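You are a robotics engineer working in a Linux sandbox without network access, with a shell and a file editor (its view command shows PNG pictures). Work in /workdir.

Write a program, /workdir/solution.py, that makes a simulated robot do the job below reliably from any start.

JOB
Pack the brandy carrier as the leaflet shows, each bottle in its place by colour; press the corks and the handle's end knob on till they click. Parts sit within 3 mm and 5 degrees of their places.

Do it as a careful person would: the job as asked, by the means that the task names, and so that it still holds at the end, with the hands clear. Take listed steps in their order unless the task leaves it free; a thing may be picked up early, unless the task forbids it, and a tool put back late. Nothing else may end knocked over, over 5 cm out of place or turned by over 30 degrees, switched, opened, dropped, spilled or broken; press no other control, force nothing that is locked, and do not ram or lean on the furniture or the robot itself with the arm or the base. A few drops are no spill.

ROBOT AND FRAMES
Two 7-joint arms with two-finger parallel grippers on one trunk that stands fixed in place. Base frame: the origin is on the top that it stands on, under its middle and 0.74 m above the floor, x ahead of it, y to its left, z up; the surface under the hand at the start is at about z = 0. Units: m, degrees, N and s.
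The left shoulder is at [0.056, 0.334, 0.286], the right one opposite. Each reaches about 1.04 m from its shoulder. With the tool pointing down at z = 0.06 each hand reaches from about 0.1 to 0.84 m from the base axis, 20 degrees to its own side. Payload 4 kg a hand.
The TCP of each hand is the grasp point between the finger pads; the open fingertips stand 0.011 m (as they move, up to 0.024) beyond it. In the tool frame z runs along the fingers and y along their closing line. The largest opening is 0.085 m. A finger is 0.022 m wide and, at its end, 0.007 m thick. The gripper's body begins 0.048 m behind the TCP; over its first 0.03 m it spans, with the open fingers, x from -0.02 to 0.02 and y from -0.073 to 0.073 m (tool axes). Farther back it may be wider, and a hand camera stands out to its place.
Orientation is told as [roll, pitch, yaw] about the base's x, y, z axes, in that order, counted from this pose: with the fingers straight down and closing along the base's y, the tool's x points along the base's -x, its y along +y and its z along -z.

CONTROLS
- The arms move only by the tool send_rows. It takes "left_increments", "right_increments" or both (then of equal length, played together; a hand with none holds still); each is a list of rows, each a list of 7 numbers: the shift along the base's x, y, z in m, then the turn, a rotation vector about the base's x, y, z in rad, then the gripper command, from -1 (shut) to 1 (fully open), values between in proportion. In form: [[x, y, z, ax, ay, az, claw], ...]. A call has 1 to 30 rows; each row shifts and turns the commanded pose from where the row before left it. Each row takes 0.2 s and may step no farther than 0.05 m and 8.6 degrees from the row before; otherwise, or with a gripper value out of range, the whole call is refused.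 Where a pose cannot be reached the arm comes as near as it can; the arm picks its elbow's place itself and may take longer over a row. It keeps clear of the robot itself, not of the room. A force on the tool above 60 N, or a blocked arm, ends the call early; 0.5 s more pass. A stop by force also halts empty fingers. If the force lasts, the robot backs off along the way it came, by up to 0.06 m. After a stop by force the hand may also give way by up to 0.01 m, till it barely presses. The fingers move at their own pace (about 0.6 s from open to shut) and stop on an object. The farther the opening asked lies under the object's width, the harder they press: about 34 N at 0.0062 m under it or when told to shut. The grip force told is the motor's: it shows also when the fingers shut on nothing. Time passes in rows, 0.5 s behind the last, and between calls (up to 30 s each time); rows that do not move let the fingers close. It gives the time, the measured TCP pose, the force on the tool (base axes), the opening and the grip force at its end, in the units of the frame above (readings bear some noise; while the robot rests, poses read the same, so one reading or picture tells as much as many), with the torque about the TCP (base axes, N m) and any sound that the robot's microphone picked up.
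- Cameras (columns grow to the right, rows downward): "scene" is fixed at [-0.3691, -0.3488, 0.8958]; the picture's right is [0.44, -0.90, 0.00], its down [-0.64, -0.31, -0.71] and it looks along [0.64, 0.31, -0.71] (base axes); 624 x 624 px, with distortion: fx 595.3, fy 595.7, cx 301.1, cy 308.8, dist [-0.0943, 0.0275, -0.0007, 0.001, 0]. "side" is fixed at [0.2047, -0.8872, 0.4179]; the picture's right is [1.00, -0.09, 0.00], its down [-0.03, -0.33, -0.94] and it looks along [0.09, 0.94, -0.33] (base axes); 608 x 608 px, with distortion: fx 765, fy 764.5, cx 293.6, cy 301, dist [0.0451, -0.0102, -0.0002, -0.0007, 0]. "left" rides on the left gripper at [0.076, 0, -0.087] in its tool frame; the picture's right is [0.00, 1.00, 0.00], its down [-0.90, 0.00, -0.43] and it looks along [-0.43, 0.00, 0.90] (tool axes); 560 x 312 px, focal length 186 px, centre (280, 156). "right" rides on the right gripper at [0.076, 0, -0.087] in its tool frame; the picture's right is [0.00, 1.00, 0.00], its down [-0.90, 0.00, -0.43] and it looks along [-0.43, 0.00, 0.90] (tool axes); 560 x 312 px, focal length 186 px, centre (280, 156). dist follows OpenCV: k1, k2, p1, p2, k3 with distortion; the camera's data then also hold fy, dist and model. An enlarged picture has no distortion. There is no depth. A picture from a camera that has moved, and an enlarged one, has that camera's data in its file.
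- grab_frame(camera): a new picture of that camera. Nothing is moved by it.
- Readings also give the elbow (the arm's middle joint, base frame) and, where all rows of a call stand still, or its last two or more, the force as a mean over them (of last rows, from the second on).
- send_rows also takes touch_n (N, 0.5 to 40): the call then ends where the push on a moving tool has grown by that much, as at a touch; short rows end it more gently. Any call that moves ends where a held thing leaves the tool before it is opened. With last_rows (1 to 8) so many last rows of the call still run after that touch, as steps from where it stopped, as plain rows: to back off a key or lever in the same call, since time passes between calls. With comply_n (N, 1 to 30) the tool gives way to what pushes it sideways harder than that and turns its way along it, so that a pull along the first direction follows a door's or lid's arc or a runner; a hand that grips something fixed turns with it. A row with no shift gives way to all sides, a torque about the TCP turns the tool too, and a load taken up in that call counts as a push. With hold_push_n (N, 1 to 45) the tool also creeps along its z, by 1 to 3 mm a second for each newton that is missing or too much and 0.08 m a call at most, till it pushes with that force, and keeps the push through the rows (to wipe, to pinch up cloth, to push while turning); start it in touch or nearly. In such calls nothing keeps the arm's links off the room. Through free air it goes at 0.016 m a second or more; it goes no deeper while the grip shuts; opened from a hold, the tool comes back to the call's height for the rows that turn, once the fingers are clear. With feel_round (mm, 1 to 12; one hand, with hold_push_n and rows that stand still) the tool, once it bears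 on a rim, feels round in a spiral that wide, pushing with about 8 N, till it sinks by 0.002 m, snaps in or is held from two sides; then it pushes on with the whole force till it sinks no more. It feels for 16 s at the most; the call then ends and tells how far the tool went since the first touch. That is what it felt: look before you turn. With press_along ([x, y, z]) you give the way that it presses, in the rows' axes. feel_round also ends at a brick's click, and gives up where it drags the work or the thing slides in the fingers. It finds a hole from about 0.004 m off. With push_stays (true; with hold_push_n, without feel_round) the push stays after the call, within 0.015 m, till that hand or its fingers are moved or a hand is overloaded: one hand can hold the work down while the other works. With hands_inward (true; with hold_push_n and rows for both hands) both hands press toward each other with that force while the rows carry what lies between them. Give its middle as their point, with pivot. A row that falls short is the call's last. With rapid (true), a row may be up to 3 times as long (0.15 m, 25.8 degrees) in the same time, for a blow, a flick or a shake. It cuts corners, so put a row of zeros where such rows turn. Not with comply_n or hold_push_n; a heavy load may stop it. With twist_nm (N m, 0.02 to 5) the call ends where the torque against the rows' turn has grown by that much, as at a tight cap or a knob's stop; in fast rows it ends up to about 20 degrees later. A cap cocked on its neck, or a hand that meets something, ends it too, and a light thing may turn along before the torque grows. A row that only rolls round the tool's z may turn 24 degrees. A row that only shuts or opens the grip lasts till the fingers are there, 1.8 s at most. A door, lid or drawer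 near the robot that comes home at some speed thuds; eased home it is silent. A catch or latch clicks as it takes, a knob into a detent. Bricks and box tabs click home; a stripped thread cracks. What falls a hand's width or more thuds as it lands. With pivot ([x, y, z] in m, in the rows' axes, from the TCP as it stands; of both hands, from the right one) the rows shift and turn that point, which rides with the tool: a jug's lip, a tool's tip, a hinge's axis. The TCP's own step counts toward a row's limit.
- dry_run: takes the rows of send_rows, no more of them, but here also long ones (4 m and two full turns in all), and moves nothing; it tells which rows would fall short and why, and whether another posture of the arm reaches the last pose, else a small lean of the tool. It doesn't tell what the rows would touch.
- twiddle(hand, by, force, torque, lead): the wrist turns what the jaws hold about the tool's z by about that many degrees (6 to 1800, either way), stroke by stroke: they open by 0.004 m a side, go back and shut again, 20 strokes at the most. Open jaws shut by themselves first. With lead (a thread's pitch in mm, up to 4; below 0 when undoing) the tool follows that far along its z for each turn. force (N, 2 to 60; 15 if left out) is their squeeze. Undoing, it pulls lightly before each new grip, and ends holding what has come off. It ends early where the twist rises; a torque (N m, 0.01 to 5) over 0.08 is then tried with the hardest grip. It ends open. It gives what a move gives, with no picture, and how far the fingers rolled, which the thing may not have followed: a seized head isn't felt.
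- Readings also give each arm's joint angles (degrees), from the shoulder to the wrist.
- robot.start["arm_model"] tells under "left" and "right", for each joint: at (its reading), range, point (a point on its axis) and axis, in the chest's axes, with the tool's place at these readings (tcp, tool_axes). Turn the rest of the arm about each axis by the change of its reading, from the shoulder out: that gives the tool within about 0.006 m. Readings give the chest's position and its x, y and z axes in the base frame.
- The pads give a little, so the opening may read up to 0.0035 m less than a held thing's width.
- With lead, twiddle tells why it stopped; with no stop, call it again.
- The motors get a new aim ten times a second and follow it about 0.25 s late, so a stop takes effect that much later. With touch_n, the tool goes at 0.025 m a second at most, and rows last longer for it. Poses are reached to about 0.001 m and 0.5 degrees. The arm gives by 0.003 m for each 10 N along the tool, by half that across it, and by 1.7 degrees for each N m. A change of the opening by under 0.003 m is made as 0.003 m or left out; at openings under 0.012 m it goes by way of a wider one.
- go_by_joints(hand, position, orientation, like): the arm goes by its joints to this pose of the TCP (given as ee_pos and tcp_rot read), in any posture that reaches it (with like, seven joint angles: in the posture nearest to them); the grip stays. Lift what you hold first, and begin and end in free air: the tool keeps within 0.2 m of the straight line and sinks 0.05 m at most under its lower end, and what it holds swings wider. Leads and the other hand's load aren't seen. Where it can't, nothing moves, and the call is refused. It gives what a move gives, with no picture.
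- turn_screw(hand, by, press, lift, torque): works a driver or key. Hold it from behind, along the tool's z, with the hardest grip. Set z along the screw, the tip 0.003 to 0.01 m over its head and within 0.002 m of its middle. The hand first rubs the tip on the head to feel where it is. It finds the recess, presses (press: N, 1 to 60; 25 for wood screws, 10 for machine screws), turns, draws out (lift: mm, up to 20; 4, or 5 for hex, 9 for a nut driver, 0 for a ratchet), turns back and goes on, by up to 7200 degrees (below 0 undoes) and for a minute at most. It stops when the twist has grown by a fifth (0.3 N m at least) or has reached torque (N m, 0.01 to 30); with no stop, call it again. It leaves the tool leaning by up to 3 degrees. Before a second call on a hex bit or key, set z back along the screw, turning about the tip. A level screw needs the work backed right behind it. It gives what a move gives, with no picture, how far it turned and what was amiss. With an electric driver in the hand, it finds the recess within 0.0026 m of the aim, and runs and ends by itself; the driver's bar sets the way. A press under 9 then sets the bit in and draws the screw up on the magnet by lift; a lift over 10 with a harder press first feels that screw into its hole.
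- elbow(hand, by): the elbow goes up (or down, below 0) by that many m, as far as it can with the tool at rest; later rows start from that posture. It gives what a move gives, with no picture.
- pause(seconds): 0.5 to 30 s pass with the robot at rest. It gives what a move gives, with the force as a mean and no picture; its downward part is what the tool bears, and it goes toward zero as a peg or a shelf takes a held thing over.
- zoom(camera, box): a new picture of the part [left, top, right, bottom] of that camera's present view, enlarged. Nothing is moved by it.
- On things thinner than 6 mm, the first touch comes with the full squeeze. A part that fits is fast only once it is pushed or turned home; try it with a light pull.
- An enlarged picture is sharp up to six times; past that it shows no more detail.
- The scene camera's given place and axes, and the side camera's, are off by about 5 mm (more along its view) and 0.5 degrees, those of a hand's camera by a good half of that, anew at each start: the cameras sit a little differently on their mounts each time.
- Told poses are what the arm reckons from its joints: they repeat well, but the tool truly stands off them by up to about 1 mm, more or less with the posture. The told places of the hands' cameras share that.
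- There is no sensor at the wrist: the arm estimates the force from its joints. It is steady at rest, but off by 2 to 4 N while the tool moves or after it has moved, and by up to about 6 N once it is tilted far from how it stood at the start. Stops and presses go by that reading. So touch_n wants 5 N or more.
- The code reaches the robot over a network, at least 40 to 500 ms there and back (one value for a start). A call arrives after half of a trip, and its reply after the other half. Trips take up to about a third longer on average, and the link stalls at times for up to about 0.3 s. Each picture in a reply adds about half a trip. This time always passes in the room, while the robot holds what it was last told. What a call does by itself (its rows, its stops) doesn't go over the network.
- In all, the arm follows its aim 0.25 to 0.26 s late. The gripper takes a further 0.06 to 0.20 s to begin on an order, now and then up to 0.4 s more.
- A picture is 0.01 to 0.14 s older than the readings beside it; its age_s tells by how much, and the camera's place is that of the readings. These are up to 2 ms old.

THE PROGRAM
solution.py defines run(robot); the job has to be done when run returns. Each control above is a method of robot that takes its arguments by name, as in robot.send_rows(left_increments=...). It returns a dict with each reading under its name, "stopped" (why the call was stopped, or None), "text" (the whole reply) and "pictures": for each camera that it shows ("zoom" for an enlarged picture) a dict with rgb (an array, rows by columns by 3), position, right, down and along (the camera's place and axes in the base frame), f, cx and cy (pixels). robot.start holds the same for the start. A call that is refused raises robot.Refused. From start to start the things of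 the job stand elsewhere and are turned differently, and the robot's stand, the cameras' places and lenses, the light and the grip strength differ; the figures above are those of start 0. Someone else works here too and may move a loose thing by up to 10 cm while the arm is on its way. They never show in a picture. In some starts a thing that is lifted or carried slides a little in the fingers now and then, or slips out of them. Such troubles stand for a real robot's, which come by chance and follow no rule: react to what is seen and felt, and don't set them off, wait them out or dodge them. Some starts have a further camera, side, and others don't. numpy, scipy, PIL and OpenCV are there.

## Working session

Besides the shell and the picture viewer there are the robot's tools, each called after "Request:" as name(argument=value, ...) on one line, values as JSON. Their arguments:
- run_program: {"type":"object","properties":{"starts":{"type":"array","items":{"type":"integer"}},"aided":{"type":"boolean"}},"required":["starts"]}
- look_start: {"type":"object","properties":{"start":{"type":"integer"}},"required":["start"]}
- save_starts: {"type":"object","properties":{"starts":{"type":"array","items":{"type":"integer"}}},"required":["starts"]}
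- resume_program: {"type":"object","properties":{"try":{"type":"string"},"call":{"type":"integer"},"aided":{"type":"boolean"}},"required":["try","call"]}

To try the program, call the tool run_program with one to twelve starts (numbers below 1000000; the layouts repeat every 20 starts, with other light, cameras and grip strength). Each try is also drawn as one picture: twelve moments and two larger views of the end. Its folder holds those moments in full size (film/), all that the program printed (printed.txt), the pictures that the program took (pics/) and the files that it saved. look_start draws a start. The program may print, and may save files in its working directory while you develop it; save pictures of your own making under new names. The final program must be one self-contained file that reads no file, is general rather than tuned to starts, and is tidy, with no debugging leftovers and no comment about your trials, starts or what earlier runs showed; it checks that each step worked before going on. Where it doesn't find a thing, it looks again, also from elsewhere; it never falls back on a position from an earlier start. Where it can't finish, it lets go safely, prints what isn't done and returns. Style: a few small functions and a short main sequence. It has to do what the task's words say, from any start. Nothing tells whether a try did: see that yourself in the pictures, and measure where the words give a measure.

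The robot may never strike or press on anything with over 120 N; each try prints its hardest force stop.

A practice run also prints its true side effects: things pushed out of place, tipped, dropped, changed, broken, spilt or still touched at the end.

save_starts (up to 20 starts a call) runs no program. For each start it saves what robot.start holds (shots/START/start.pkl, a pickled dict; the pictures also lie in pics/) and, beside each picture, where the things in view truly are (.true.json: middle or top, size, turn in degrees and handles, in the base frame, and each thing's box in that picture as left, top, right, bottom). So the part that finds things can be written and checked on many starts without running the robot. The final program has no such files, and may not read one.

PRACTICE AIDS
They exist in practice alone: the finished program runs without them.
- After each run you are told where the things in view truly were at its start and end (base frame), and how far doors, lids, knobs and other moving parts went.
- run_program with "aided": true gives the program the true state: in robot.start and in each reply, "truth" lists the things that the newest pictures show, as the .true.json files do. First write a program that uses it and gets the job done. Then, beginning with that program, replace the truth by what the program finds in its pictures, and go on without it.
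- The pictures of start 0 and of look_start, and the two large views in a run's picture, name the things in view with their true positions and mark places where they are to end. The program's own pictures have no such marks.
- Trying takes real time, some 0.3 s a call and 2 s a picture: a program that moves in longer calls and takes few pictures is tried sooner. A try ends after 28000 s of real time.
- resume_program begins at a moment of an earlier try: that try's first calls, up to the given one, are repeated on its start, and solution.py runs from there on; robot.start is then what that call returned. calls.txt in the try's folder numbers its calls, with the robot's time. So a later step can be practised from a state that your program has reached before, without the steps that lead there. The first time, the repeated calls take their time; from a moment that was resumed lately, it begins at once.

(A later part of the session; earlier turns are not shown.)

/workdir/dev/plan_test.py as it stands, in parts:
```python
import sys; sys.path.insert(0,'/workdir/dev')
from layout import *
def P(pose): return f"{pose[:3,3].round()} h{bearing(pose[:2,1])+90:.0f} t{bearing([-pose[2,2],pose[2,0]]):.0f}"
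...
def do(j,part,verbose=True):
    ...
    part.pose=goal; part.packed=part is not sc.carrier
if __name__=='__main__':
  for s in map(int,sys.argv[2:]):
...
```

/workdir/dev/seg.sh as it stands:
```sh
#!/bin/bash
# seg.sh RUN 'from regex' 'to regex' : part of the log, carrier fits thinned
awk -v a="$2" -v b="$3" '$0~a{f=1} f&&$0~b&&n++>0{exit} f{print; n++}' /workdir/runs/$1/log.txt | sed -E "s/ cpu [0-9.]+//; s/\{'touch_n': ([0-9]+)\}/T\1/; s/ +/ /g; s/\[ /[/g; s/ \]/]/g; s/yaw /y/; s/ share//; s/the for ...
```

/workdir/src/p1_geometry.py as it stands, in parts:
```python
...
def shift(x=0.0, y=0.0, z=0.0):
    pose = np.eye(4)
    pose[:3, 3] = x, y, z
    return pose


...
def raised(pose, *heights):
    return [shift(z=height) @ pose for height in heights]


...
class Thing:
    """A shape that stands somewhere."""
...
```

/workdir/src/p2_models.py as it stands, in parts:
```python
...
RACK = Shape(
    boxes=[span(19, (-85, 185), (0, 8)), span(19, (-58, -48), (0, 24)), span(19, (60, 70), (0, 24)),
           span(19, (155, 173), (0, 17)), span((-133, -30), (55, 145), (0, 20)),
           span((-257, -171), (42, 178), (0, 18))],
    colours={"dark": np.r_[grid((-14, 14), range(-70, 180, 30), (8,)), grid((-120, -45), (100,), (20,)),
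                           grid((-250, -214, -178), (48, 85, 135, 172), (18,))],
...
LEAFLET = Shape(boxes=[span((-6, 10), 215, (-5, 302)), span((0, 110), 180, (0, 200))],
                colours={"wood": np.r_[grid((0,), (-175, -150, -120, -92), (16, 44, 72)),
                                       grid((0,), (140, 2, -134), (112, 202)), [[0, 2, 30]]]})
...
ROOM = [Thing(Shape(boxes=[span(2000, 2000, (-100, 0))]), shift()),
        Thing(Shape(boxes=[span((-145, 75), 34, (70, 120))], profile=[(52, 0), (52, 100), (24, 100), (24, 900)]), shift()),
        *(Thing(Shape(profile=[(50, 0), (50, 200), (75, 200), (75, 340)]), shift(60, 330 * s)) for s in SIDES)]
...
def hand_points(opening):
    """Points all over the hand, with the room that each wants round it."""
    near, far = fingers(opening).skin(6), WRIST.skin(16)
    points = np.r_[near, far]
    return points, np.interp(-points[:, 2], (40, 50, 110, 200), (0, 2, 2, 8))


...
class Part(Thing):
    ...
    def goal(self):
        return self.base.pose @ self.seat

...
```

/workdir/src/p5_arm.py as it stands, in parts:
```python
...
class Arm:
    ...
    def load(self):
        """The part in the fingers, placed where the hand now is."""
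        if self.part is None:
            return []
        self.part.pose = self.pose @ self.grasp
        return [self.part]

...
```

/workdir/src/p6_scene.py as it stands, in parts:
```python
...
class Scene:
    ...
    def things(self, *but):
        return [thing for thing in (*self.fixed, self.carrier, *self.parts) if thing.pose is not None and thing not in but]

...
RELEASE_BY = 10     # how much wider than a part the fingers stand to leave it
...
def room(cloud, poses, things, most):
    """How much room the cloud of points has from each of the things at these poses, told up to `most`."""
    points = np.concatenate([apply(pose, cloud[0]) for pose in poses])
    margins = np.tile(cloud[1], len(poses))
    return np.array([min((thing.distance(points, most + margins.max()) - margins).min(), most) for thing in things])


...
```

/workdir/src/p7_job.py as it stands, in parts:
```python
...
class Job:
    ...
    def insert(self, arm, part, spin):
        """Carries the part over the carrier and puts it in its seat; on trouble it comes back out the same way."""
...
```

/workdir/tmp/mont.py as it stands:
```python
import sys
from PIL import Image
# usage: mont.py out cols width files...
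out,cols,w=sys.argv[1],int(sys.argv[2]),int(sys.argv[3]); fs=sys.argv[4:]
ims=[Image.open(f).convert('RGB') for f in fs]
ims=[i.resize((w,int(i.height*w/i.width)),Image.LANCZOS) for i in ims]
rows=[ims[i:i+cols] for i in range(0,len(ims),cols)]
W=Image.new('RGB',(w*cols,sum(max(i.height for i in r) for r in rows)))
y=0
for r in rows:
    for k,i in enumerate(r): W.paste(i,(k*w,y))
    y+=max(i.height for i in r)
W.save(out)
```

View /workdir/runs/012_start35/film/11_598s.png

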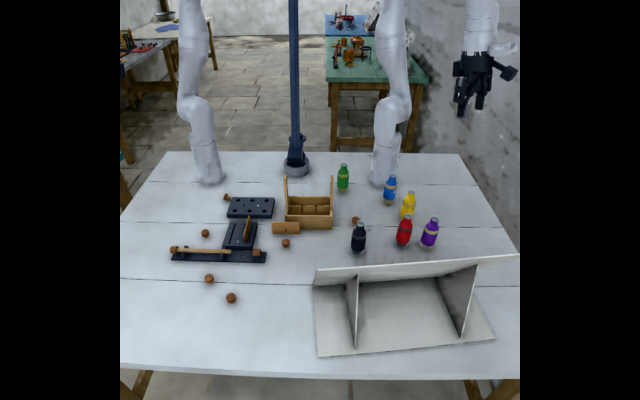

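```bash
cd /workdir; for s in 32 26 29 13 14 17 18 20; do echo "== $s"; dev/seg.sh 012_start$s '^pack end knob' NEVER 260 | grep -E "T36|TROUBLE|snap" | sed -E 's/err\[[^]]*\] //' | cut -c1-220; done; dev/seg.sh 012_start29 '^pack end knob' '^let_go' 200 | grep -v "carrier" | tail -32
```

```text
== 32
 1284.1 l n1 T36 -> [380.1 150.5 169.7] h-89.5 t-2.0 F[-1. 29. 8.] w0.0 g24 e29 AG [382.1 -71.5 169.] h268.9 t-27.1 F[-3. -31. 6.] heard: snap
== 26
 1025.6 l n1 T36 -> [421. 186.9 169.1] h-89.1 t-2.3 F[-2. 27. 2.] w0.0 g28 e39 AG [424.2 -34.3 167.1] h-90.0 t-27.8 F[-5. -29. 4.] heard: snap
== 29
 1387.4 l n1 T36 -> [351.1 -22. 168.6] h-77.7 t15.7 F[-7. 27. 9.] w0.0 g18 e55 AG [400.5 -244.7 167.8] h-79.0 t-27.4 F[6. -27. 2.] 
TROUBLE in press: the end knob has not clicked
TROUBLE in pack: the end knob has not clicked
 1487.6 l n1 T36 -> [349.7 -18.6 168.4] h-77.2 t16.0 F[-7. 24. 9.] w0.0 g18 e84 AG [399.2 -241.9 167.6] h-79.1 t-27.4 F[6. -26. 4.] 
TROUBLE in press: the end knob has not clicked
TROUBLE in pack: the end knob has not clicked
 1583.4 l n1 T36 -> [349.7 -15.9 168.2] h-78.4 t15.5 F[-7. 24. 6.] w0.0 g18 e110 AG [396.3 -238.9 168.3] h-79.7 t-27.4 F[6. -26. 2.] heard: snap
== 13
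 1425.5 l n1 T36 -> [375.8 67.6 169.8] h-87.8 t12.9 F[-1. 27. 5.] w0.0 g14 e104 AG [385.6 -158.5 167.5] h-88.8 t-27.6 F[-1. -28. 5.] heard: snap
== 14
 1213.8 l n1 T36 -> [321.5 228. 168.8] h-89.3 t-3.4 F[3. 33. 6.] w0.0 g20 e29 AG [323.1 9.1 168.9] h269.3 t-22.5 F[-3. -33. 9.] heard: snap
== 17
 1267.8 l n1 T36 -> [245.3 54. 170.2] h-77.3 t12.6 F[-7. 31. 8.] w0.0 g19 e22 AG [300.7 -166.4 168.] h-78.5 t-27.1 F[5. -36. -0.] heard: snap
== 18
TROUBLE in move_to: there is no room to move the end knob
TROUBLE in fetch: there is no room to move the end knob
TROUBLE in pack: there is no room to move the end knob
TROUBLE in check: the end knob does not sit in its place
TROUBLE in poise: the end knob does not sit in its place
TROUBLE in press: the end knob does not sit in its place
TROUBLE in pack: the end knob does not sit in its place
TROUBLE in move_to: there is no room to move the end knob
TROUBLE in fetch: there is no room to move the end knob
TROUBLE in pack: there is no room to move the end knob
TROUBLE in move_to: there is no room to move the end knob
TROUBLE in fetch: there is no room to move the end knob
TROUBLE in pack: there is no room to move the end knob
TROUBLE in move_to: there is no room to move the end knob
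TROUBLE in fetch: there is no room to move the end knob
TROUBLE in pack: there is no room to move the end knob
TROUBLE in move_to: there is no room to move the end knob
TROUBLE in fetch: there is no room to move the end knob
TROUBLE in pack: there is no room to move the end knob
TROUBLE in move_to: there is no room to move the end knob
TROUBLE in fetch: there is no room to move the end knob
TROUBLE in pack: there is no room to move the end knob
== 20
 1033.0 l n1 T36 -> [252.9 228.2 168.7] h-84.5 t-2.8 F[-2. 4. -1.] w0.0 g24 e5 AG [273.7 8.7 168.7] h-84.9 t-23.4 F[0. -3. 0.] row 1: the force on the tool changed by as mu heard: snap
 1348.2 r n1 -> [395.6 -227.2 212.6] h-78.3 t-29.0 err[-0.3 0.3 -1. 0.3 0.2 0.2] F[3. 1. 2.] w0.0 g22 e3 
 1351.7 r n2 T7 -> [400.8 -253.1 167.6] h-78.4 t-29.1 err[0. 0.1 0.5 0.1 -0.1 -0.1] F[1. 2. 3.] w0.0 g22 e5 
 1353.3 r n1 T7 -> [399. -246.1 167.2] h-78.3 t-29.0 err[-0.1 -0.7 0.1 0. -0.1 -0.] F[2. 2. 1.] w0.0 g23 e5 
advance left end knob 
 1356.0 l n1 T7 -> [349.2 -18.6 174.1] h-77.6 t17.3 err[-0.3 0.3 0.6 0.2 0.2 0.1] F[0. -1. 1.] w21.7 g28 e56 
 fit314 end knob 0.91 d[0.01 0.01 -0.01 -0. -0.02 -0.] at [353.41 -37.34 152.21] y142.7
 fit315 end knob 0.91 d[0.04 0. -0.03 -0. -0.06 -0.] at [353.41 -37.35 152.23] y138.9
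 1358.3 l n1 -> [350.4 -19.4 173.1] h-77.6 t17.7 err[0.7 0.2 -0.3 -0.2 -0. 0.1] F[-1. -1. 2.] w21.7 g27 e56 
 1361.1 l n1 T7 -> [353.9 -41.4 173.4] h-77.5 t17.4 err[-0.9 1.7 0. 0.1 0. 0.2] F[-2. 4. 3.] w21.7 g28 e55 
release left
 1362.4 l n1 -> [354.4 -43.5 173.2] h-78.0 t17.4 err[0.5 -2.1 -0.2 0. 0. -0.5] F[-0. -1. 2.] w31.5 g0 e56 
 1364.0 l n1 -> [354.4 -44.3 218.4] h-78.0 t17.4 err[0. -0.8 0.2 0. 0. 0.] F[-1. -2. 1.] w31.5 g0 e52 
press end knob
poise handle rod
check handle rod
 1366.4 r n7 -> [394.8 -227.5 213.9] h-78.5 t-28.7 err[-0.4 0.6 0.3 -0.3 0.2 -0.1] F[2. 1. 1.] w0.0 g22 e3 
 fit318 handle rod 0.78 d[0.83 -0.94 1.07 0.51 0.11 -0.3] at [394.59 -224.91 152.04] y-78.4
 1368.9 r n1 -> [394.7 -227.6 213.7] h-78.4 t-28.8 err[0. 0. 0. 0.1 0.1 0.1] F[2. 1. 1.] w0.0 g23 e3 
 1372.6 r n2 T7 -> [400.9 -253.3 166.5] h-78.4 t-29.1 err[0.5 -0.1 -0.5 0.1 -0.1 -0.1] F[2. 2. 3.] w0.0 g23 e7 
 1374.3 r n1 T7 -> [398.2 -246. 166.4] h-78.4 t-29.0 err[-0.4 -0.6 -0.6 0. -0.2 -0.] F[4. 0. 2.] w0.0 g18 e5 
poise end knob
check end knob
 1375.3 l n1 -> [354.1 -39.7 217.6] h-77.5 t17.4 err[-0. 0.6 -0.9 0.1 0. 0.2] F[0. -2. 1.] w31.5 g0 e51 
 fit321 end knob 0.82 d[-0.06 1.53 0.79 0.16 0.05 -0.11] at [358.92 -58.07 151.98] y-73.3
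 1378.1 l n1 -> [353.6 -40.2 217.7] h-77.5 t17.4 err[-0.3 -0.2 0. 0. -0. 0.1] F[-0. -2. 1.] w0.0 g22 e51 
 1381.7 l n2 T7 -> [348.9 -12.3 169.7] h-77.6 t17.7 err[0.2 0.1 0.3 -0.2 -0.1 0.2] F[0. -2. 2.] w0.0 g22 e56 
 1383.4 l n1 T7 -> [350.2 -19.8 169.8] h-77.6 t17.3 err[-0.2 0.4 0.4 0.2 0.1 0.1] F[-1. 1. 2.] w0.0 g17 e56 
 1387.4 l n1 T36 -> [351.1 -22. 168.6] h-77.7 t15.7 err[-2.5 13.4 -1.2 1.5 0.5 -0.1] F[-7. 27. 9.] w0.0 g18 e55 AG [400.5 -244.7 167.8] h-79.0 t-27.4 F[6. -27. 2.] 
 1388.8 l n1 -> [350.8 -20.6 168.8] h-77.8 t17.1 err[2.3 -10.3 0.2 -1.3 -0.5 -0.1] F[-1. 6. 2.] w0.0 g18 e56 AG [400.2 -245.3 167.8] h-78.5 t-28.5 F[6. -8. 2.] 
TROUBLE in press: the end knob has not clicked
TROUBLE in pack: the end knob has not clicked
recover end knob
```

```bash
cd /workdir; dev/seg.sh 012_start18 '^pack end knob' NEVER 200 | grep -v "carrier 0\|h[-0-9.]* t[0-9.]* err.*380\| 3[78][0-9]\.[0-9]\] h" | head -60
```

```text
pack end knob
fetch end knob
move_to 
TROUBLE in move_to: there is no room to move the end knob
TROUBLE in fetch: there is no room to move the end knob
TROUBLE in pack: there is no room to move the end knob
recover end knob
let_go
 1312.3 l n1 -> [260.6 489.8 380.] h39.7 t9.9 err[0.8 0.5 -0.1 -0.1 0.2 0.] F[1. 0. -3.] w0.0 g22 e43 
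 1313.5 l n1 -> [260.6 489.8 380.] h39.7 t9.9 err[0. 0. 0. 0. 0. 0.] F[1. 0. -3.] w9.9 g0 e43 
unwind
 1314.5 l n1 -> [260.6 489.8 380.] h39.7 t9.9 err[0. 0. 0. 0. 0. 0.] F[1. 1. -3.] w9.9 g0 e43 
 1317.6 r n1 -> [472.6 -119.6 213.7] h-85.2 t-28.7 err[-0.2 0.1 -0.3 -0.5 0. 0.] F[0. 1. -1.] w31.6 g0 e37 
 1318.9 r n1 -> [472.6 -119.7 213.6] h-85.2 t-28.7 err[0. -0.1 -0.1 0. 0. 0.] F[0. 1. -1.] w41.5 g0 e37 
unwind
examine end knob
 1334.1 r n28 -> [468.7 -155.5 162.5] h60.0 t-10.2 err[0.8 1. -0.6 -0.4 -0.2 -0.] F[-0. -1. -0.] w41.5 g0 e76 
 1335.1 r n1 -> [467.7 -156.9 164.1] h60.0 t-9.7 err[-0.2 -0.4 1. 0.2 -0.3 0.] F[1. -1. -1.] w41.5 g0 e76 
 1337.0 r n1 -> [538. -197.4 162.] h59.9 t-10.0 err[0.7 -0.9 -1. 0.2 0.4 -0.1] F[-1. -1. -1.] w41.5 g0 e72 
 fit254 recognise end knob [(np.float64(0.85), 90, 90, [497.0, -195.0, 22.0]), (np.float64(0.37), 90, 4, [486.0, -192.0, 11.0]), (np.float64(0.35), 90, 2, [486.0, -191.0, 11.0]), (np.float64(0.31), 90
look_round
 1355.4 r n22 -> [360.3 -280.2 380.] h-0.2 t14.9 err[0.3 -0.2 -0. -0.1 0.1 -0.2] F[0. -2. -0.] w41.5 g0 e51 
take_stock end knob
 stock23 [('carrier', [464.0, -21.0], 0), ('left card', [462.0, 1.0], 0), ('right card', [466.0, -44.0], 0), ('red bottle', [483.0, 26.0], 0), ('black bottle', [487.0, -19.0], 0), ('blue bottle', [490
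pack end knob
fetch end knob
move_to 
 plan24 left pick [497.3 -181.5 41.6] h-89.9 t0.2 put [456.8 66. 172.] h-85.2 t0.0 c18.5
take left end knob 
 1408.9 l n16 -> [498.1 -181.3 87.] h-89.6 t-0.1 err[0.8 0.2 0.4 0.3 0. 0.3] F[0. -0. -1.] w33.9 g0 e60 
 fit256 end knob 0.93 d[-0.07 0.79 0.52 0. 0. -0.47] at [497.28 -194.25 22.16] y-30.4
 1412.9 l n3 T7 -> [496.6 -180.6 42.] h269.4 t0.4 err[-0.7 0. -0.1 -0.2 0. -0.2] F[1. -0. 0.] w33.9 g0 e67 
 1414.3 l n1 -> [496.6 -180.7 42.2] h269.4 t0.5 err[0. -0.1 0.2 -0.1 0. 0.] F[1. -0. -0.] w21.5 g27 e67 
insert left end knob 
 1418.6 l n13 -> [455.1 88. 214.9] h-85.2 t0.2 err[0.2 0. 0. 0. -0.2 0.] F[0. -1. -2.] w21.5 g27 e80 
 fit259 end knob 0.85 d[-0.24 -0.04 0.3 0.01 0.06 -0.03] at [456.78 74. 194.83] y17.1
 fit260 end knob 0.88 d[-0.91 -0.02 1.2 0.01 0.43 -0.05] at [456.72 74.54 194.01] y-51.7
 1421.2 l n1 -> [455.2 88.3 214.6] h-85.2 t0.2 err[0.3 -0. -0.3 -0. -0.2 -0.1] F[1. -1. -2.] w21.5 g27 e81 
poise handle rod
check handle rod
 1427.2 r n22 -> [473.1 -119.4 213.3] h-85.2 t-28.9 err[0.3 0.2 0.2 -0.1 -0.3 0.1] F[-0. -0. -1.] w41.5 g0 e13 
 fit263 handle rod 0.88 d[0.7 -1.05 1.04 0.77 0.04 0.04] at [472.83 -115.67 151.77] y-86.9
 1430.7 r n1 -> [473.1 -119.7 213.3] h-85.1 t-28.9 err[0. -0.3 0. -0. 0.1 0.] F[-0. -0. -1.] w0.0 g20 e13 
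 1434.1 r n2 T7 -> [474.9 -144.3 167.1] h-85.7 t-28.9 err[0.4 0.2 -0. -0.1 0.2 -0.3] F[1. -1. -0.] w0.0 g20 e16 
 1435.8 r n1 T7 -> [473.7 -136.6 167.2] h-85.1 t-28.9 err[-0.1 -0.1 0.1 -0.1 0.2 0.2] F[-0. -1. -1.] w0.0 g20 e16 
advance left end knob 
 1438.4 l n1 T7 -> [454.5 88.5 171.9] h-85.2 t0.1 err[0.1 0.1 -0.3 0. 0.4 -0.1] F[2. 0. -1.] w21.5 g27 e85 
 fit266 end knob 0.80 d[-0.2 0.01 0.22 -0.01 -0.04 -0.02] at [455.28 75.75 152.02] y167.8
 fit267 end knob 0.81 d[-0.82 0.03 1.1 -0.01 0.21 -0.04] at [455.21 76.28 151.19] y-152.6
 1441.2 l n1 -> [454.1 88.9 171.9] h-85.3 t0.1 err[-0.6 0.5 0.2 0.1 -0.1 -0.2] F[1. 1. -1.] w21.5 g27 e85 
 1443.8 l n1 T7 -> [456.7 73.1 173.1] h-85.1 t-0.0 err[-0.1 8.6 1.4 0.2 -0.1 0.] F[2. 2. -1.] w21.5 g27 e84 row 9: the force on the tool changed by as mu 
release left
 1445.0 l n1 -> [456.6 73.4 171.7] h-85.1 t-0.1 err[-0.1 0.3 -1.4 0.1 0. 0.] F[2. 2. -1.] w31.9 g0 e84 heard: thud
 1446.6 l n1 -> [455.7 74. 216.8] h-85.1 t-0.0 err[-0.9 0.6 0.1 -0.1 -0. -0.] F[2. 0. -3.] w31.9 g0 e80 
press end knob
poise handle rod
check handle rod
 1449.0 r n7 -> [472.9 -120.6 212.1] h-85.2 t-28.8 err[0.5 -1.3 -0.5 -0.2 0.1 0.2] F[1. 0. -2.] w0.0 g19 e13 
 fit270 handle rod 0.76 d[0.46 -1.45 0.4 0.3 0.03 -0.02] at [472.63 -115.77 151.36] y-84.9
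 1451.7 r n1 -> [472.5 -120.9 211.5] h-85.2 t-28.8 err[-0.1 -0.1 -0.2 -0.1 0. -0.] F[1. 0. -2.] w0.0 g20 e13 
```

```bash
cd /workdir; export OMP_NUM_THREADS=1 OPENBLAS_NUM_THREADS=1
cat > dev/plan_dbg.py <<'EOF'
import sys; sys.path.insert(0,'/workdir/dev')
from plan_test import *
def loadplan(run,n):
    d=pickle.load(open(f'/workdir/runs/{run}/plan{n:02d}.pkl','rb')); j=Job(R); sc=j.scene
    for a in j.arms: a.pose=a.rest
    sc.fixed+=[Thing(RACK,d['fixed'][0]),Thing(LEAFLET,d['fixed'][1])]
    for p,(n_,pose,packed) in zip([sc.carrier]+sc.parts,d['parts']): p.pose,p.packed=pose,packed
    return j,[p for p in [sc.carrier]+sc.parts if p.name==d['part']][0]
def name(t): return getattr(t,'name',None) or {id(RACK):'rack',id(LEAFLET):'leaflet'}.get(id(t.shape)) or ('table','mast','baseR','baseL')[ROOM.index(t)]
def why(j,part,places,arms,slack):
    th=j.scene.things(part)
    for arm in arms:
        for k,h in enumerate(part.kind.holds):
            ch=[[p@s@h.pose for p in places] for s in part.kind.spins]; st=[max(map(arm.strain,c)) for c in ch]; res=[]
            for i in np.argsort(st):
                if st[i]==np.inf: break
                g=room(hand_points(round(h.width+slack)),ch[i]+raised(ch[i][-1],15,35,65,110),th,12); res.append((g.min(),st[i],i,name(th[g.argmin()])))
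            if res: g,s_,i,nm=max(res); print(f'   {arm.side[0]} hold{k} {P(ch[i][-1])} strain {s_:.1f} gap {g:.1f} {nm}')
def diag(j,part):
    k=part.kind; sc=j.scene; arms={sc.rod:j.arms[1:],sc.knob:j.arms[:1]}.get(part,j.arms)
    print(part.name,'picks'); why(j,part,raised(part.pose,180,45,0),j.arms,k.slack)
    print(' puts'); why(j,part,[part.goal()@p for p in (k.above,*itertools.chain(*k.legs),shift())],arms,RELEASE_BY)
    do(j,part)
if __name__=='__main__':
    for a in sys.argv[1:]:
        run,n=a.split(':'); diag(*loadplan(run,int(n)))
EOF
grep -m1 -B3 "TROUBLE in move_to" runs/012_start18/log.txt | head -3; ls runs/012_start18/plan* | tail -9 | tr '\n' ' '; ls runs/012_start25/plan* | tail -7| tr '\n' ' '; ls runs/012_start19/plan* | tail -7| tr '\n' ' '; ls runs/012_start36/plan* | tail -7| tr '\n' ' '; echo
python3 dev/plan_dbg.py 012_start18:22 012_start25:17
```

```text
pack end knob
fetch end knob
move_to  
runs/012_start18/plan20.pkl runs/012_start18/plan21.pkl runs/012_start18/plan22.pkl runs/012_start18/plan24.pkl runs/012_start18/plan26.pkl runs/012_start18/plan28.pkl runs/012_start18/plan30.pkl runs/012_start18/plan32.pkl runs/012_start18/plan34.pkl runs/012_start25/plan17.pkl runs/012_start25/plan19.pkl runs/012_start25/plan21.pkl runs/012_start25/plan23.pkl runs/012_start25/plan25.pkl runs/012_start25/plan27.pkl runs/012_start25/plan29.pkl runs/012_start19/plan11.pkl runs/012_start19/plan13.pkl runs/012_start19/plan15.pkl runs/012_start19/plan17.pkl runs/012_start19/plan19.pkl runs/012_start19/plan21.pkl runs/012_start19/plan23.pkl runs/012_start36/plan21.pkl runs/012_start36/plan23.pkl runs/012_start36/plan25.pkl runs/012_start36/plan27.pkl runs/012_start36/plan29.pkl runs/012_start36/plan31.pkl runs/012_start36/plan33.pkl 
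end knob picks
   l hold2 [ 500. -176.   44.] h270 t8 strain 1.3 gap -6.7 handle rod
   l hold3 [ 500. -176.   44.] h90 t-8 strain 2.4 gap -8.2 blue bottle
   l hold4 [ 500. -173.   45.] h270 t15 strain 1.0 gap -8.3 handle rod
   l hold5 [ 500. -173.   45.] h90 t-15 strain 2.0 gap -8.1 blue bottle
   l hold6 [ 500. -163.   39.] h270 t45 strain 4.5 gap -15.1 blue bottle
   l hold7 [ 500. -163.   39.] h90 t-45 strain 3.5 gap -19.2 black bottle
   r hold0 [ 500. -178.   44.] h270 t-0 strain 0.6 gap -1.6 handle rod
   r hold1 [ 500. -178.   44.] h90 t0 strain 0.2 gap -2.6 carrier
   r hold2 [ 500. -176.   44.] h270 t8 strain 0.8 gap -6.7 handle rod
   r hold3 [ 500. -176.   44.] h90 t-8 strain 0.1 gap -8.2 blue bottle
   r hold4 [ 500. -173.   45.] h270 t15 strain 1.0 gap -8.3 handle rod
   r hold5 [ 500. -173.   45.] h90 t-15 strain 0.0 gap -8.1 blue bottle
   r hold6 [ 500. -163.   39.] h270 t45 strain 1.8 gap -15.1 blue bottle
   r hold7 [ 500. -163.   39.] h90 t-45 strain 0.2 gap -19.2 black bottle
   r hold8 [ 500. -194.   39.] h270 t-45 strain 0.8 gap -2.0 rack
   r hold9 [ 500. -194.   39.] h90 t45 strain 2.6 gap -2.0 rack
 puts
   l hold0 [456.  66. 172.] h-85 t0 strain 0.0 gap 3.2 carrier
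   l hold1 [456.  66. 172.] h95 t-0 strain 1.0 gap 3.2 carrier
   l hold2 [456.  69. 173.] h-85 t8 strain 0.1 gap 3.0 carrier
   l hold3 [456.  69. 173.] h95 t-8 strain 0.7 gap 3.0 carrier
   l hold4 [456.  72. 174.] h-85 t15 strain 0.1 gap 3.0 carrier
   l hold5 [456.  72. 174.] h95 t-15 strain 0.5 gap 3.0 carrier
   l hold6 [455.  82. 168.] h-85 t45 strain 2.4 gap 5.0 carrier
   l hold7 [455.  82. 168.] h95 t-45 strain 1.2 gap 5.0 carrier
   l hold8 [458.  50. 168.] h-85 t-45 strain 0.5 gap -2.5 carrier
   l hold9 [458.  50. 168.] h95 t45 strain 2.1 gap 2.0 carrier
  FAIL there is no room to move the end knob
handle rod picks
   r hold0 [ 452. -393.   41.] h270 t-30 strain 0.1 gap 12.0 table
   r hold1 [ 452. -392.   42.] h270 t-25 strain 0.1 gap 12.0 table
   r hold2 [ 452. -390.   42.] h270 t-20 strain 0.1 gap 12.0 table
   r hold3 [ 452. -393.   44.] h270 t-30 strain 0.1 gap 12.0 table
   r hold4 [ 452. -392.   45.] h270 t-25 strain 0.1 gap 12.0 table
   r hold5 [ 452. -390.   45.] h270 t-20 strain 0.1 gap 12.0 table
 puts
  FAIL there is no room to move the handle rod
```

```bash
cd /workdir; for s in 14 18 13 32 36 19; do echo "=== $s"; grep -n -B4 "^TROUBLE in \(take\|insert\|check\|set_up\|move_to\)" runs/012_start$s/log.txt | grep -v "TROUBLE in \(pack\|fetch\)" | sed -E "s/ cpu [0-9.]+//; s/ +/ /g; s/err\[[^]]*\] //" | cut -c1-150 | head -12; grep "recognise" runs/012_start$s/log.txt | sed 's/np.float64//g' | cut -c1-200 | head -3; done
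```

```text
=== 14
415- 660.2 l n31 -> [259.9 490.3 379.7] h40.1 t9.8 F[ 0. 1. -3.] w0.0 g24 e53 
416- 661.6 r n1 -> [ 259.6 -489.6 379.3] h-39.7 t10.2 F[-2. -2. -1.] w48.4 g0 e43 
417- 669.6 r n25 -> [ 355.1 -215.3 83. ] h15.0 t-10.2 F[-3. -1. 1.] w48.4 g0 e28 
418- fit140 blue bottle's cork share 0.09 d[ 8.99 -0.48 -0.07 0. 0. -0.01] at [ 360.99 -216.48 -0.07] yaw -0.0
419:TROUBLE in take: the blue bottle's cork is not where it was
  fit141 recognise blue bottle's cork [((0.11), 64, -68, [364.0, -213.0, 4.0]), ((0.11), 64, 66, [362.0, -237.0, 4.0]), ((0.1), 90, 116, [358.0, -235.0, 12.0]), ((0.1), 64, 116, [355.0, -238.0, 4.0])]
  fit143 recognise blue bottle's cork [((0.88), 0, 0, [400.0, -39.0, 0.0]), ((0.87), 1, 30, [399.0, -39.0, 0.0]), ((0.29), 64, 24, [381.0, -47.0, 4.0]), ((0.28), 90, -138, [409.0, -30.0, 12.0])] cpu 1
=== 18
68- fit15 carrier share 0.32 d[-2.43 -0.44 1.2 0. 0. -0.47] at [460.43 -17.83 1.52] yaw -90.6
69- fit16 carrier share 0.32 d[-3.14 -0.47 0.5 0. 0. -0.47] at [460.4 -17.12 0.82] yaw -90.6
70-TROUBLE in advance: the carrier is not where it was
71- 183.2 r n2 -> [438.3 1.9 239.9] h-0.1 t3.8 F[ 1. 0. -1.] w2.9 g22 e15 
72:TROUBLE in insert: the carrier is not where it was
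--
162- fit36 carrier share 0.33 d[-0.02 -0.78 0.75 0. 0. 0.87] at [461.68 -13.54 0.73] yaw -86.5
163- fit37 carrier share 0.35 d[3.37 0.18 0.18 0. 0. 0.11] at [462.79 -16.89 0.16] yaw -87.2
164-TROUBLE in advance: the carrier is not where it was
165- 371.5 r n2 -> [441.8 -37.3 240.6] h2.4 t3.7 F[ 0. -0. -1.] w2.9 g22 e37 
166:TROUBLE in insert: the carrier is not where it was
--
  fit17 recognise left card [((0.92), 2, 123, [420.0, -276.0, 6.0])] cpu 0
  fit38 recognise right card [((0.98), 3, 83, [418.0, -228.0, 4.0])] cpu 0
  fit254 recognise end knob [((0.85), 90, 90, [497.0, -195.0, 22.0]), ((0.37), 90, 4, [486.0, -192.0, 11.0]), ((0.35), 90, 2, [486.0, -191.0, 11.0]), ((0.31), 90, -85, [492.0, -180.0, 11.0])] cpu 5
=== 13
122- fit54 left card share 0.82 d[-0.44 0.04 -0.31 -0.01 1.91 0.08] at [383.99 15.02 69.04] yaw -7.5
123- 228.1 r n1 -> [361.5 24.5 125. ] h-8.1 t1.1 F[ 1. -1. 3.] w2.7 g19 e23 
124-TROUBLE in advance: the left card keeps moving
125- 233.8 r n2 -> [361.3 23.8 241.3] h-7.6 t3.7 F[0. 0. 1.] w2.7 g19 e18 
126:TROUBLE in insert: the left card keeps moving
--
255- fit102 carrier share 0.31 d[ 1.99 -0.58 1.29 0. 0. 0.55] at [377.45 -39.47 1.66] yaw -87.5
256- fit103 carrier share 0.32 d[ 2.77 -0.28 0.55 0. 0. 0.3 ] at [377.77 -40.24 0.92] yaw -87.7
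257-TROUBLE in advance: the carrier is not where it was
258- 462.0 r n2 -> [356.6 -61. 241.2] h2.2 t3.6 F[1. 0. 2.] w2.7 g19 e5 
259:TROUBLE in insert: the carrier is not where it was
  fit55 recognise left card [((0.95), 1, -164, [420.0, -325.0, 6.0])] cpu 0
  fit104 recognise right card [((0.91), 3, 84, [420.0, -277.0, 6.0])] cpu 0
=== 32
551- fit190 yellow bottle's cork share 0.81 d[ 0.58 0.45 -0.26 -0.19 0.03 0.01] at [359.98 43.69 114.18] yaw -90.5
552-pack green bottle's cork
553-fetch green bottle's cork
554-move_to 
555:TROUBLE in move_to: there is no room to move the green bottle's cork
--
630- 1021.6 r n1 -> [355.3 11.3 187.5] h-75.4 t39.8 F[-1. -0. 1.] w0.0 g28 e58 
631- fit207 carrier share 0.66 d[ 0.43 0.46 -0.11 0. 0. -0.25] at [382.62 42.03 -1.69] yaw -90.8
632- fit208 carrier share 0.66 d[ 0.42 0.53 -0.12 0. 0. -0.31] at [382.69 42.04 -1.69] yaw -90.8
633- fit209 green bottle's cork share 0.22 d[ 3.66 -1.92 0.62 0.34 0.68 0.01] at [363.04 -4.52 112.44] yaw -90.8
634:TROUBLE in check: the green bottle's cork does not sit in its place
  fit191 recognise green bottle's cork [((0.74), 64, 14, [334.0, -204.0, 4.0]), ((0.73), 64, 13, [334.0, -204.0, 4.0]), ((0.45), 64, 22, [335.0, -207.0, 5.0]), ((0.39), 64, -2, [334.0, -200.0, 5.0])] 
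=== 36
132- 216.0 r n1 -> [333.2 44.6 119.9] h-18.2 t-0.5 F[-0. -0. 1.] w2.9 g34 e30 
133- 218.0 r n5 {'touch_n': 7} -> [334.9 43.8 113.1] h-18.6 t-0.3 F[-2. -0. 1.] w2.9 g33 e29 stopped in row 7: the force on the tool changed by as mu 
134-TROUBLE in advance: the left card does not go in
135- 223.7 r n2 -> [334.7 44.8 238.3] h-18.6 t2.5 F[-0. 0. -1.] w2.9 g34 e23 
136:TROUBLE in insert: the left card does not go in
--
690-take right green bottle's cork 
691- 944.7 r n1 -> [336.6 28.7 193.8] h87.7 t-20.0 F[-0. -0. -0.] w48.8 g0 e61 
692- 949.6 r n19 -> [ 370.1 -265.6 83.1] h44.8 t-10.1 F[1. 1. 1.] w48.8 g0 e26 
693- fit246 green bottle's cork share 0.27 d[ 4.15 6.54 -0.1 0. 0. -0.03] at [ 372.15 -261.46 -0.1 ] yaw -0.0
694:TROUBLE in take: the green bottle's cork is not where it was
--
  fit59 recognise left card [((0.54), 4, 4, [416.0, -227.0, 9.0])] cpu 0
  fit247 recognise green bottle's cork [((0.77), 64, -89, [366.0, -251.0, 4.0]), ((0.76), 64, -89, [366.0, -251.0, 4.0]), ((0.42), 64, -31, [351.0, -260.0, 5.0]), ((0.4), 1, -112, [368.0, -270.0, -4.0
  fit266 recognise handle rod [((0.73), 89, 90, [499.0, -391.0, 25.0]), ((0.43), 92, 90, [496.0, -393.0, 12.0]), ((0.42), 92, 90, [496.0, -393.0, 12.0]), ((0.39), 92, -90, [496.0, -215.0, 12.0])] cpu 
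=== 19
159- 291.0 l n3 {'touch_n': 7} -> [415.3 253. 123. ] h-15.1 t-0.0 F[ 0. -0. -0.] w45.2 g0 e18 
160- 292.2 l n1 -> [415.5 252.8 123. ] h-15.2 t0.2 F[-0. 0. 0.] w20.4 g38 e18 
161-insert left black bottle 
162- 293.4 l n13 -> [415.1 252.8 214. ] h-15.1 t0.4 F[ 0. -0. -2.] w0.0 g30 e14 stopped in row 4: the held thing left the tool; the comm 
163:TROUBLE in insert: the left hand stopped on its way: stopped in row 4 (left hand): the held thing left the tool; the commanded pose is now the mea
--
292- fit84 purple bottle share 0.82 d[ 0.95 0.29 0.32 -0.09 0.17 0.02] at [380.4 145.24 8.75] yaw -90.6
293-pack yellow bottle
294-fetch yellow bottle
295-move_to 
296:TROUBLE in move_to: there is no room to move the yellow bottle
--
  fit47 recognise black bottle [((0.78), 0, -161, [414.0, 253.0, 1.0]), ((0.77), 0, 0, [414.0, 253.0, 1.0]), ((0.17), 90, 106, [412.0, 200.0, 20.0]), ((0.17), 90, -159, [455.0, 273.0, 20.0])] cpu 6
  fit85 recognise yellow bottle [((0.78), 0, 118, [83.0, 236.0, 1.0]), ((0.76), 0, 0, [83.0, 237.0, 1.0]), ((0.2), 90, -45, [28.0, 293.0, 20.0]), ((0.19), 90, -46, [29.0, 294.0, 20.0])] cpu 6
  fit87 recognise yellow bottle [((0.76), 0, 140, [83.0, 237.0, 0.0]), ((0.76), 0, 0, [83.0, 237.0, 0.0]), ((0.21), 90, -45, [28.0, 293.0, 20.0]), ((0.2), 90, -55, [38.0, 300.0, 20.0])] cpu 6
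```

```bash
cd /workdir; dev/seg.sh 012_start32 "^ *fit191" "^pack handle" 190 | grep -v " 3[78][0-9]\.[0-9]*\] h\| 380\.\] h\|stock" | sed -E 's/ err\[[^]]*\]//' | head -75; python3 tmp/mont.py tmp/m.png 3 420 runs/012_start32/fit191.jpg runs/012_start32/fit209.jpg runs/012_start14/fit140.jpg
```

```text
 fit191 recognise green bottle's cork [(np.float64(0.74), 64, 14, [334.0, -204.0, 4.0]), (np.float64(0.73), 64, 13, [334.0, -204.0, 4.0]), (np.float64(0.45), 64, 22, [335.0, -207.0, 5.0]), (
look_round
 fit192 carrier 0.39 d[0.21 2.27 0. 0. 0. -2.25] at [382.27 43.87 0.] y-90.3
pack green bottle's cork
fetch green bottle's cork
move_to 
 plan18 right pick [360.1 -197.7 32.4] h14.3 t-24.3 put [356.1 12.1 149.7] h-75.3 t40.0 c5.8
take right green bottle's cork 
 976.3 r n25 -> [360.3 -198.2 77.3] h14.3 t-24.5 F[-0. 1. 2.] w48.0 g0 e31 
 fit193 green bottle's cork 0.88 d[0.7 0. 1.05 0. -0. 0.36] at [334.93 -204.37 5.47] y14.7
 980.2 r n3 T7 -> [360.9 -197.5 33.6] h14.3 t-24.4 F[-1. 0. -0.] w48.0 g0 e32 
 982.2 r n1 -> [360.9 -197.4 33.7] h14.3 t-24.4 F[-1. 0. -1.] w23.6 g33 e31 
insert right green bottle's cork 
 989.0 r n25 -> [355.9 12.3 220.2] h-75.1 t40.1 F[-1. 0. 1.] w23.6 g34 e54 
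 fit194 carrier 0.76 d[1.35 0.03 -0.81 0. 0. -0.37] at [382.29 42.52 -0.81] y-90.6
 fit195 carrier 0.76 d[1.35 0.03 -0.81 0. 0. -0.41] at [382.29 42.52 -0.81] y-90.7
 fit196 green bottle 0.85 d[-0.63 0.56 0. 0. 0. 0.] at [359.87 -1.61 7.19] y-90.6
 fit197 green bottle's cork 0.89 d[0.24 -0.08 0.33 0.01 0.12 -0.01] at [359.94 -1.3 184.31] y-75.0
 fit198 green bottle's cork 0.89 d[0.04 -0.07 0.6 0.01 0.16 -0.01] at [359.94 -1.35 183.97] y-75.0
 993.4 r n1 -> [356.7 11.4 221.2] h-75.9 t39.6 F[0. 1. 1.] w23.6 g34 e54 
advance right green bottle's cork 
 996.4 r n1 T7 -> [356.2 12.8 168.7] h-75.7 t39.8 F[-3. 1. 0.] w23.6 g33 e57 
 fit199 carrier 0.75 d[0.32 -0.21 -0.65 0. 0. 0.14] at [382.08 42.21 -1.46] y-90.5
 fit200 carrier 0.75 d[0.34 -0.24 -0.69 0. 0. 0.17] at [382.05 42.19 -1.51] y-90.5
 fit201 green bottle 0.72 d[-0.84 0.51 0.01 0. 0. 0.] at [359.71 -1.76 6.55] y-90.5
 fit202 green bottle's cork 0.89 d[0.03 -0.06 -0.02 0.01 0.01 -0.01] at [359.75 -0.87 132.19] y-75.6
 fit203 green bottle's cork 0.89 d[0.15 -0.06 -0.14 0.01 -0.12 -0.01] at [359.73 -0.81 132.32] y-75.6
 1000.8 r n1 -> [356.2 11.5 169.1] h-75.6 t40.1 F[-1. -0. 1.] w23.6 g34 e58 
 1003.8 r n1 T7 -> [356.1 11.9 150.6] h-75.3 t39.6 F[-2. -0. 2.] w23.6 g34 e58 row 1: the force on the tool changed by as mu 
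release right
 1005.1 r n1 -> [356.1 11.9 150.4] h-75.3 t39.6 F[-1. -0. 1.] w33.6 g0 e59 
 1006.7 r n1 -> [356.1 11.2 195.5] h-75.3 t39.5 F[-1. -0. 1.] w33.6 g0 e57 
press green bottle's cork
poise green bottle's cork
check green bottle's cork
 1007.8 r n1 -> [355.5 11.9 192.7] h-75.3 t39.9 F[-2. -2. 1.] w33.6 g0 e57 
 fit204 carrier 0.63 d[-0.25 0.08 -0.11 0. 0. -0.02] at [382.16 42.46 -1.57] y-90.5
 fit205 carrier 0.62 d[-0.25 0.09 -0.1 0. 0. -0.03] at [382.17 42.46 -1.56] y-90.5
 fit206 green bottle's cork 0.93 d[0.49 0.97 1.61 -0.01 0.26 -0.13] at [359.69 -1.37 113.53] y-90.6
 1011.9 r n1 -> [355.8 13. 192.9] h-75.3 t39.9 F[0. -1. 1.] w0.0 g27 e56 
 1014.8 r n2 T7 -> [357. 4.9 170.8] h-75.8 t39.6 F[0. 0. 2.] w0.0 g27 e59 
 1016.4 r n1 T7 -> [358. 5.5 165.7] h-75.8 t39.9 F[-1. -1. 7.] w0.0 g24 e59 
 1019.1 r n1 T36 -> [359. 6. 164.] h-75.7 t40.3 F[-4. -2. 36.] w0.0 g24 e60 heard: snap
 1020.6 r n1 -> [358.3 5.3 164.5] h-75.6 t40.0 F[-1. 0. 12.] w0.0 g24 e60 
check green bottle's cork
 1021.6 r n1 -> [355.3 11.3 187.5] h-75.4 t39.8 F[-1. -0. 1.] w0.0 g28 e58 
 fit207 carrier 0.66 d[0.43 0.46 -0.11 0. 0. -0.25] at [382.62 42.03 -1.69] y-90.8
 fit208 carrier 0.66 d[0.42 0.53 -0.12 0. 0. -0.31] at [382.69 42.04 -1.69] y-90.8
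 fit209 green bottle's cork 0.22 d[3.66 -1.92 0.62 0.34 0.68 0.01] at [363.04 -4.52 112.44] y-90.8
TROUBLE in check: the green bottle's cork does not sit in its place
TROUBLE in pack: the green bottle's cork does not sit in its place
recover green bottle's cork
let_go
unwind
 1030.7 r n1 -> [355.3 11.2 188.8] h-75.3 t39.8 F[-1. 0. 1.] w0.0 g27 e58 
 1031.9 r n1 -> [355.3 11.2 188.8] h-75.4 t39.9 F[-1. 0. 1.] w10.0 g0 e58 
unwind
look_round
 fit210 carrier 0.50 d[0.2 2.52 0. 0. 0. 1.56] at [382.51 43.71 0.] y-90.4
pack green bottle's cork
check green bottle's cork
 1116.7 r n58 -> [355.7 13. 195.8] h-76.1 t39.7 F[-1. 0. 0.] w10.0 g0 e10 
 fit211 carrier 0.71 d[1.41 -0.51 -0.3 0. 0. -0.] at [381.99 42.3 -0.3] y-90.4
 fit212 carrier 0.71 d[1.43 -0.52 -0.32 0. 0. 0.01] at [381.98 42.28 -0.32] y-90.4
 fit213 green bottle's cork 0.92 d[0.56 1.01 0.49 -0.29 0.26 -0.03] at [359.65 -1.58 113.69] y-90.5
```

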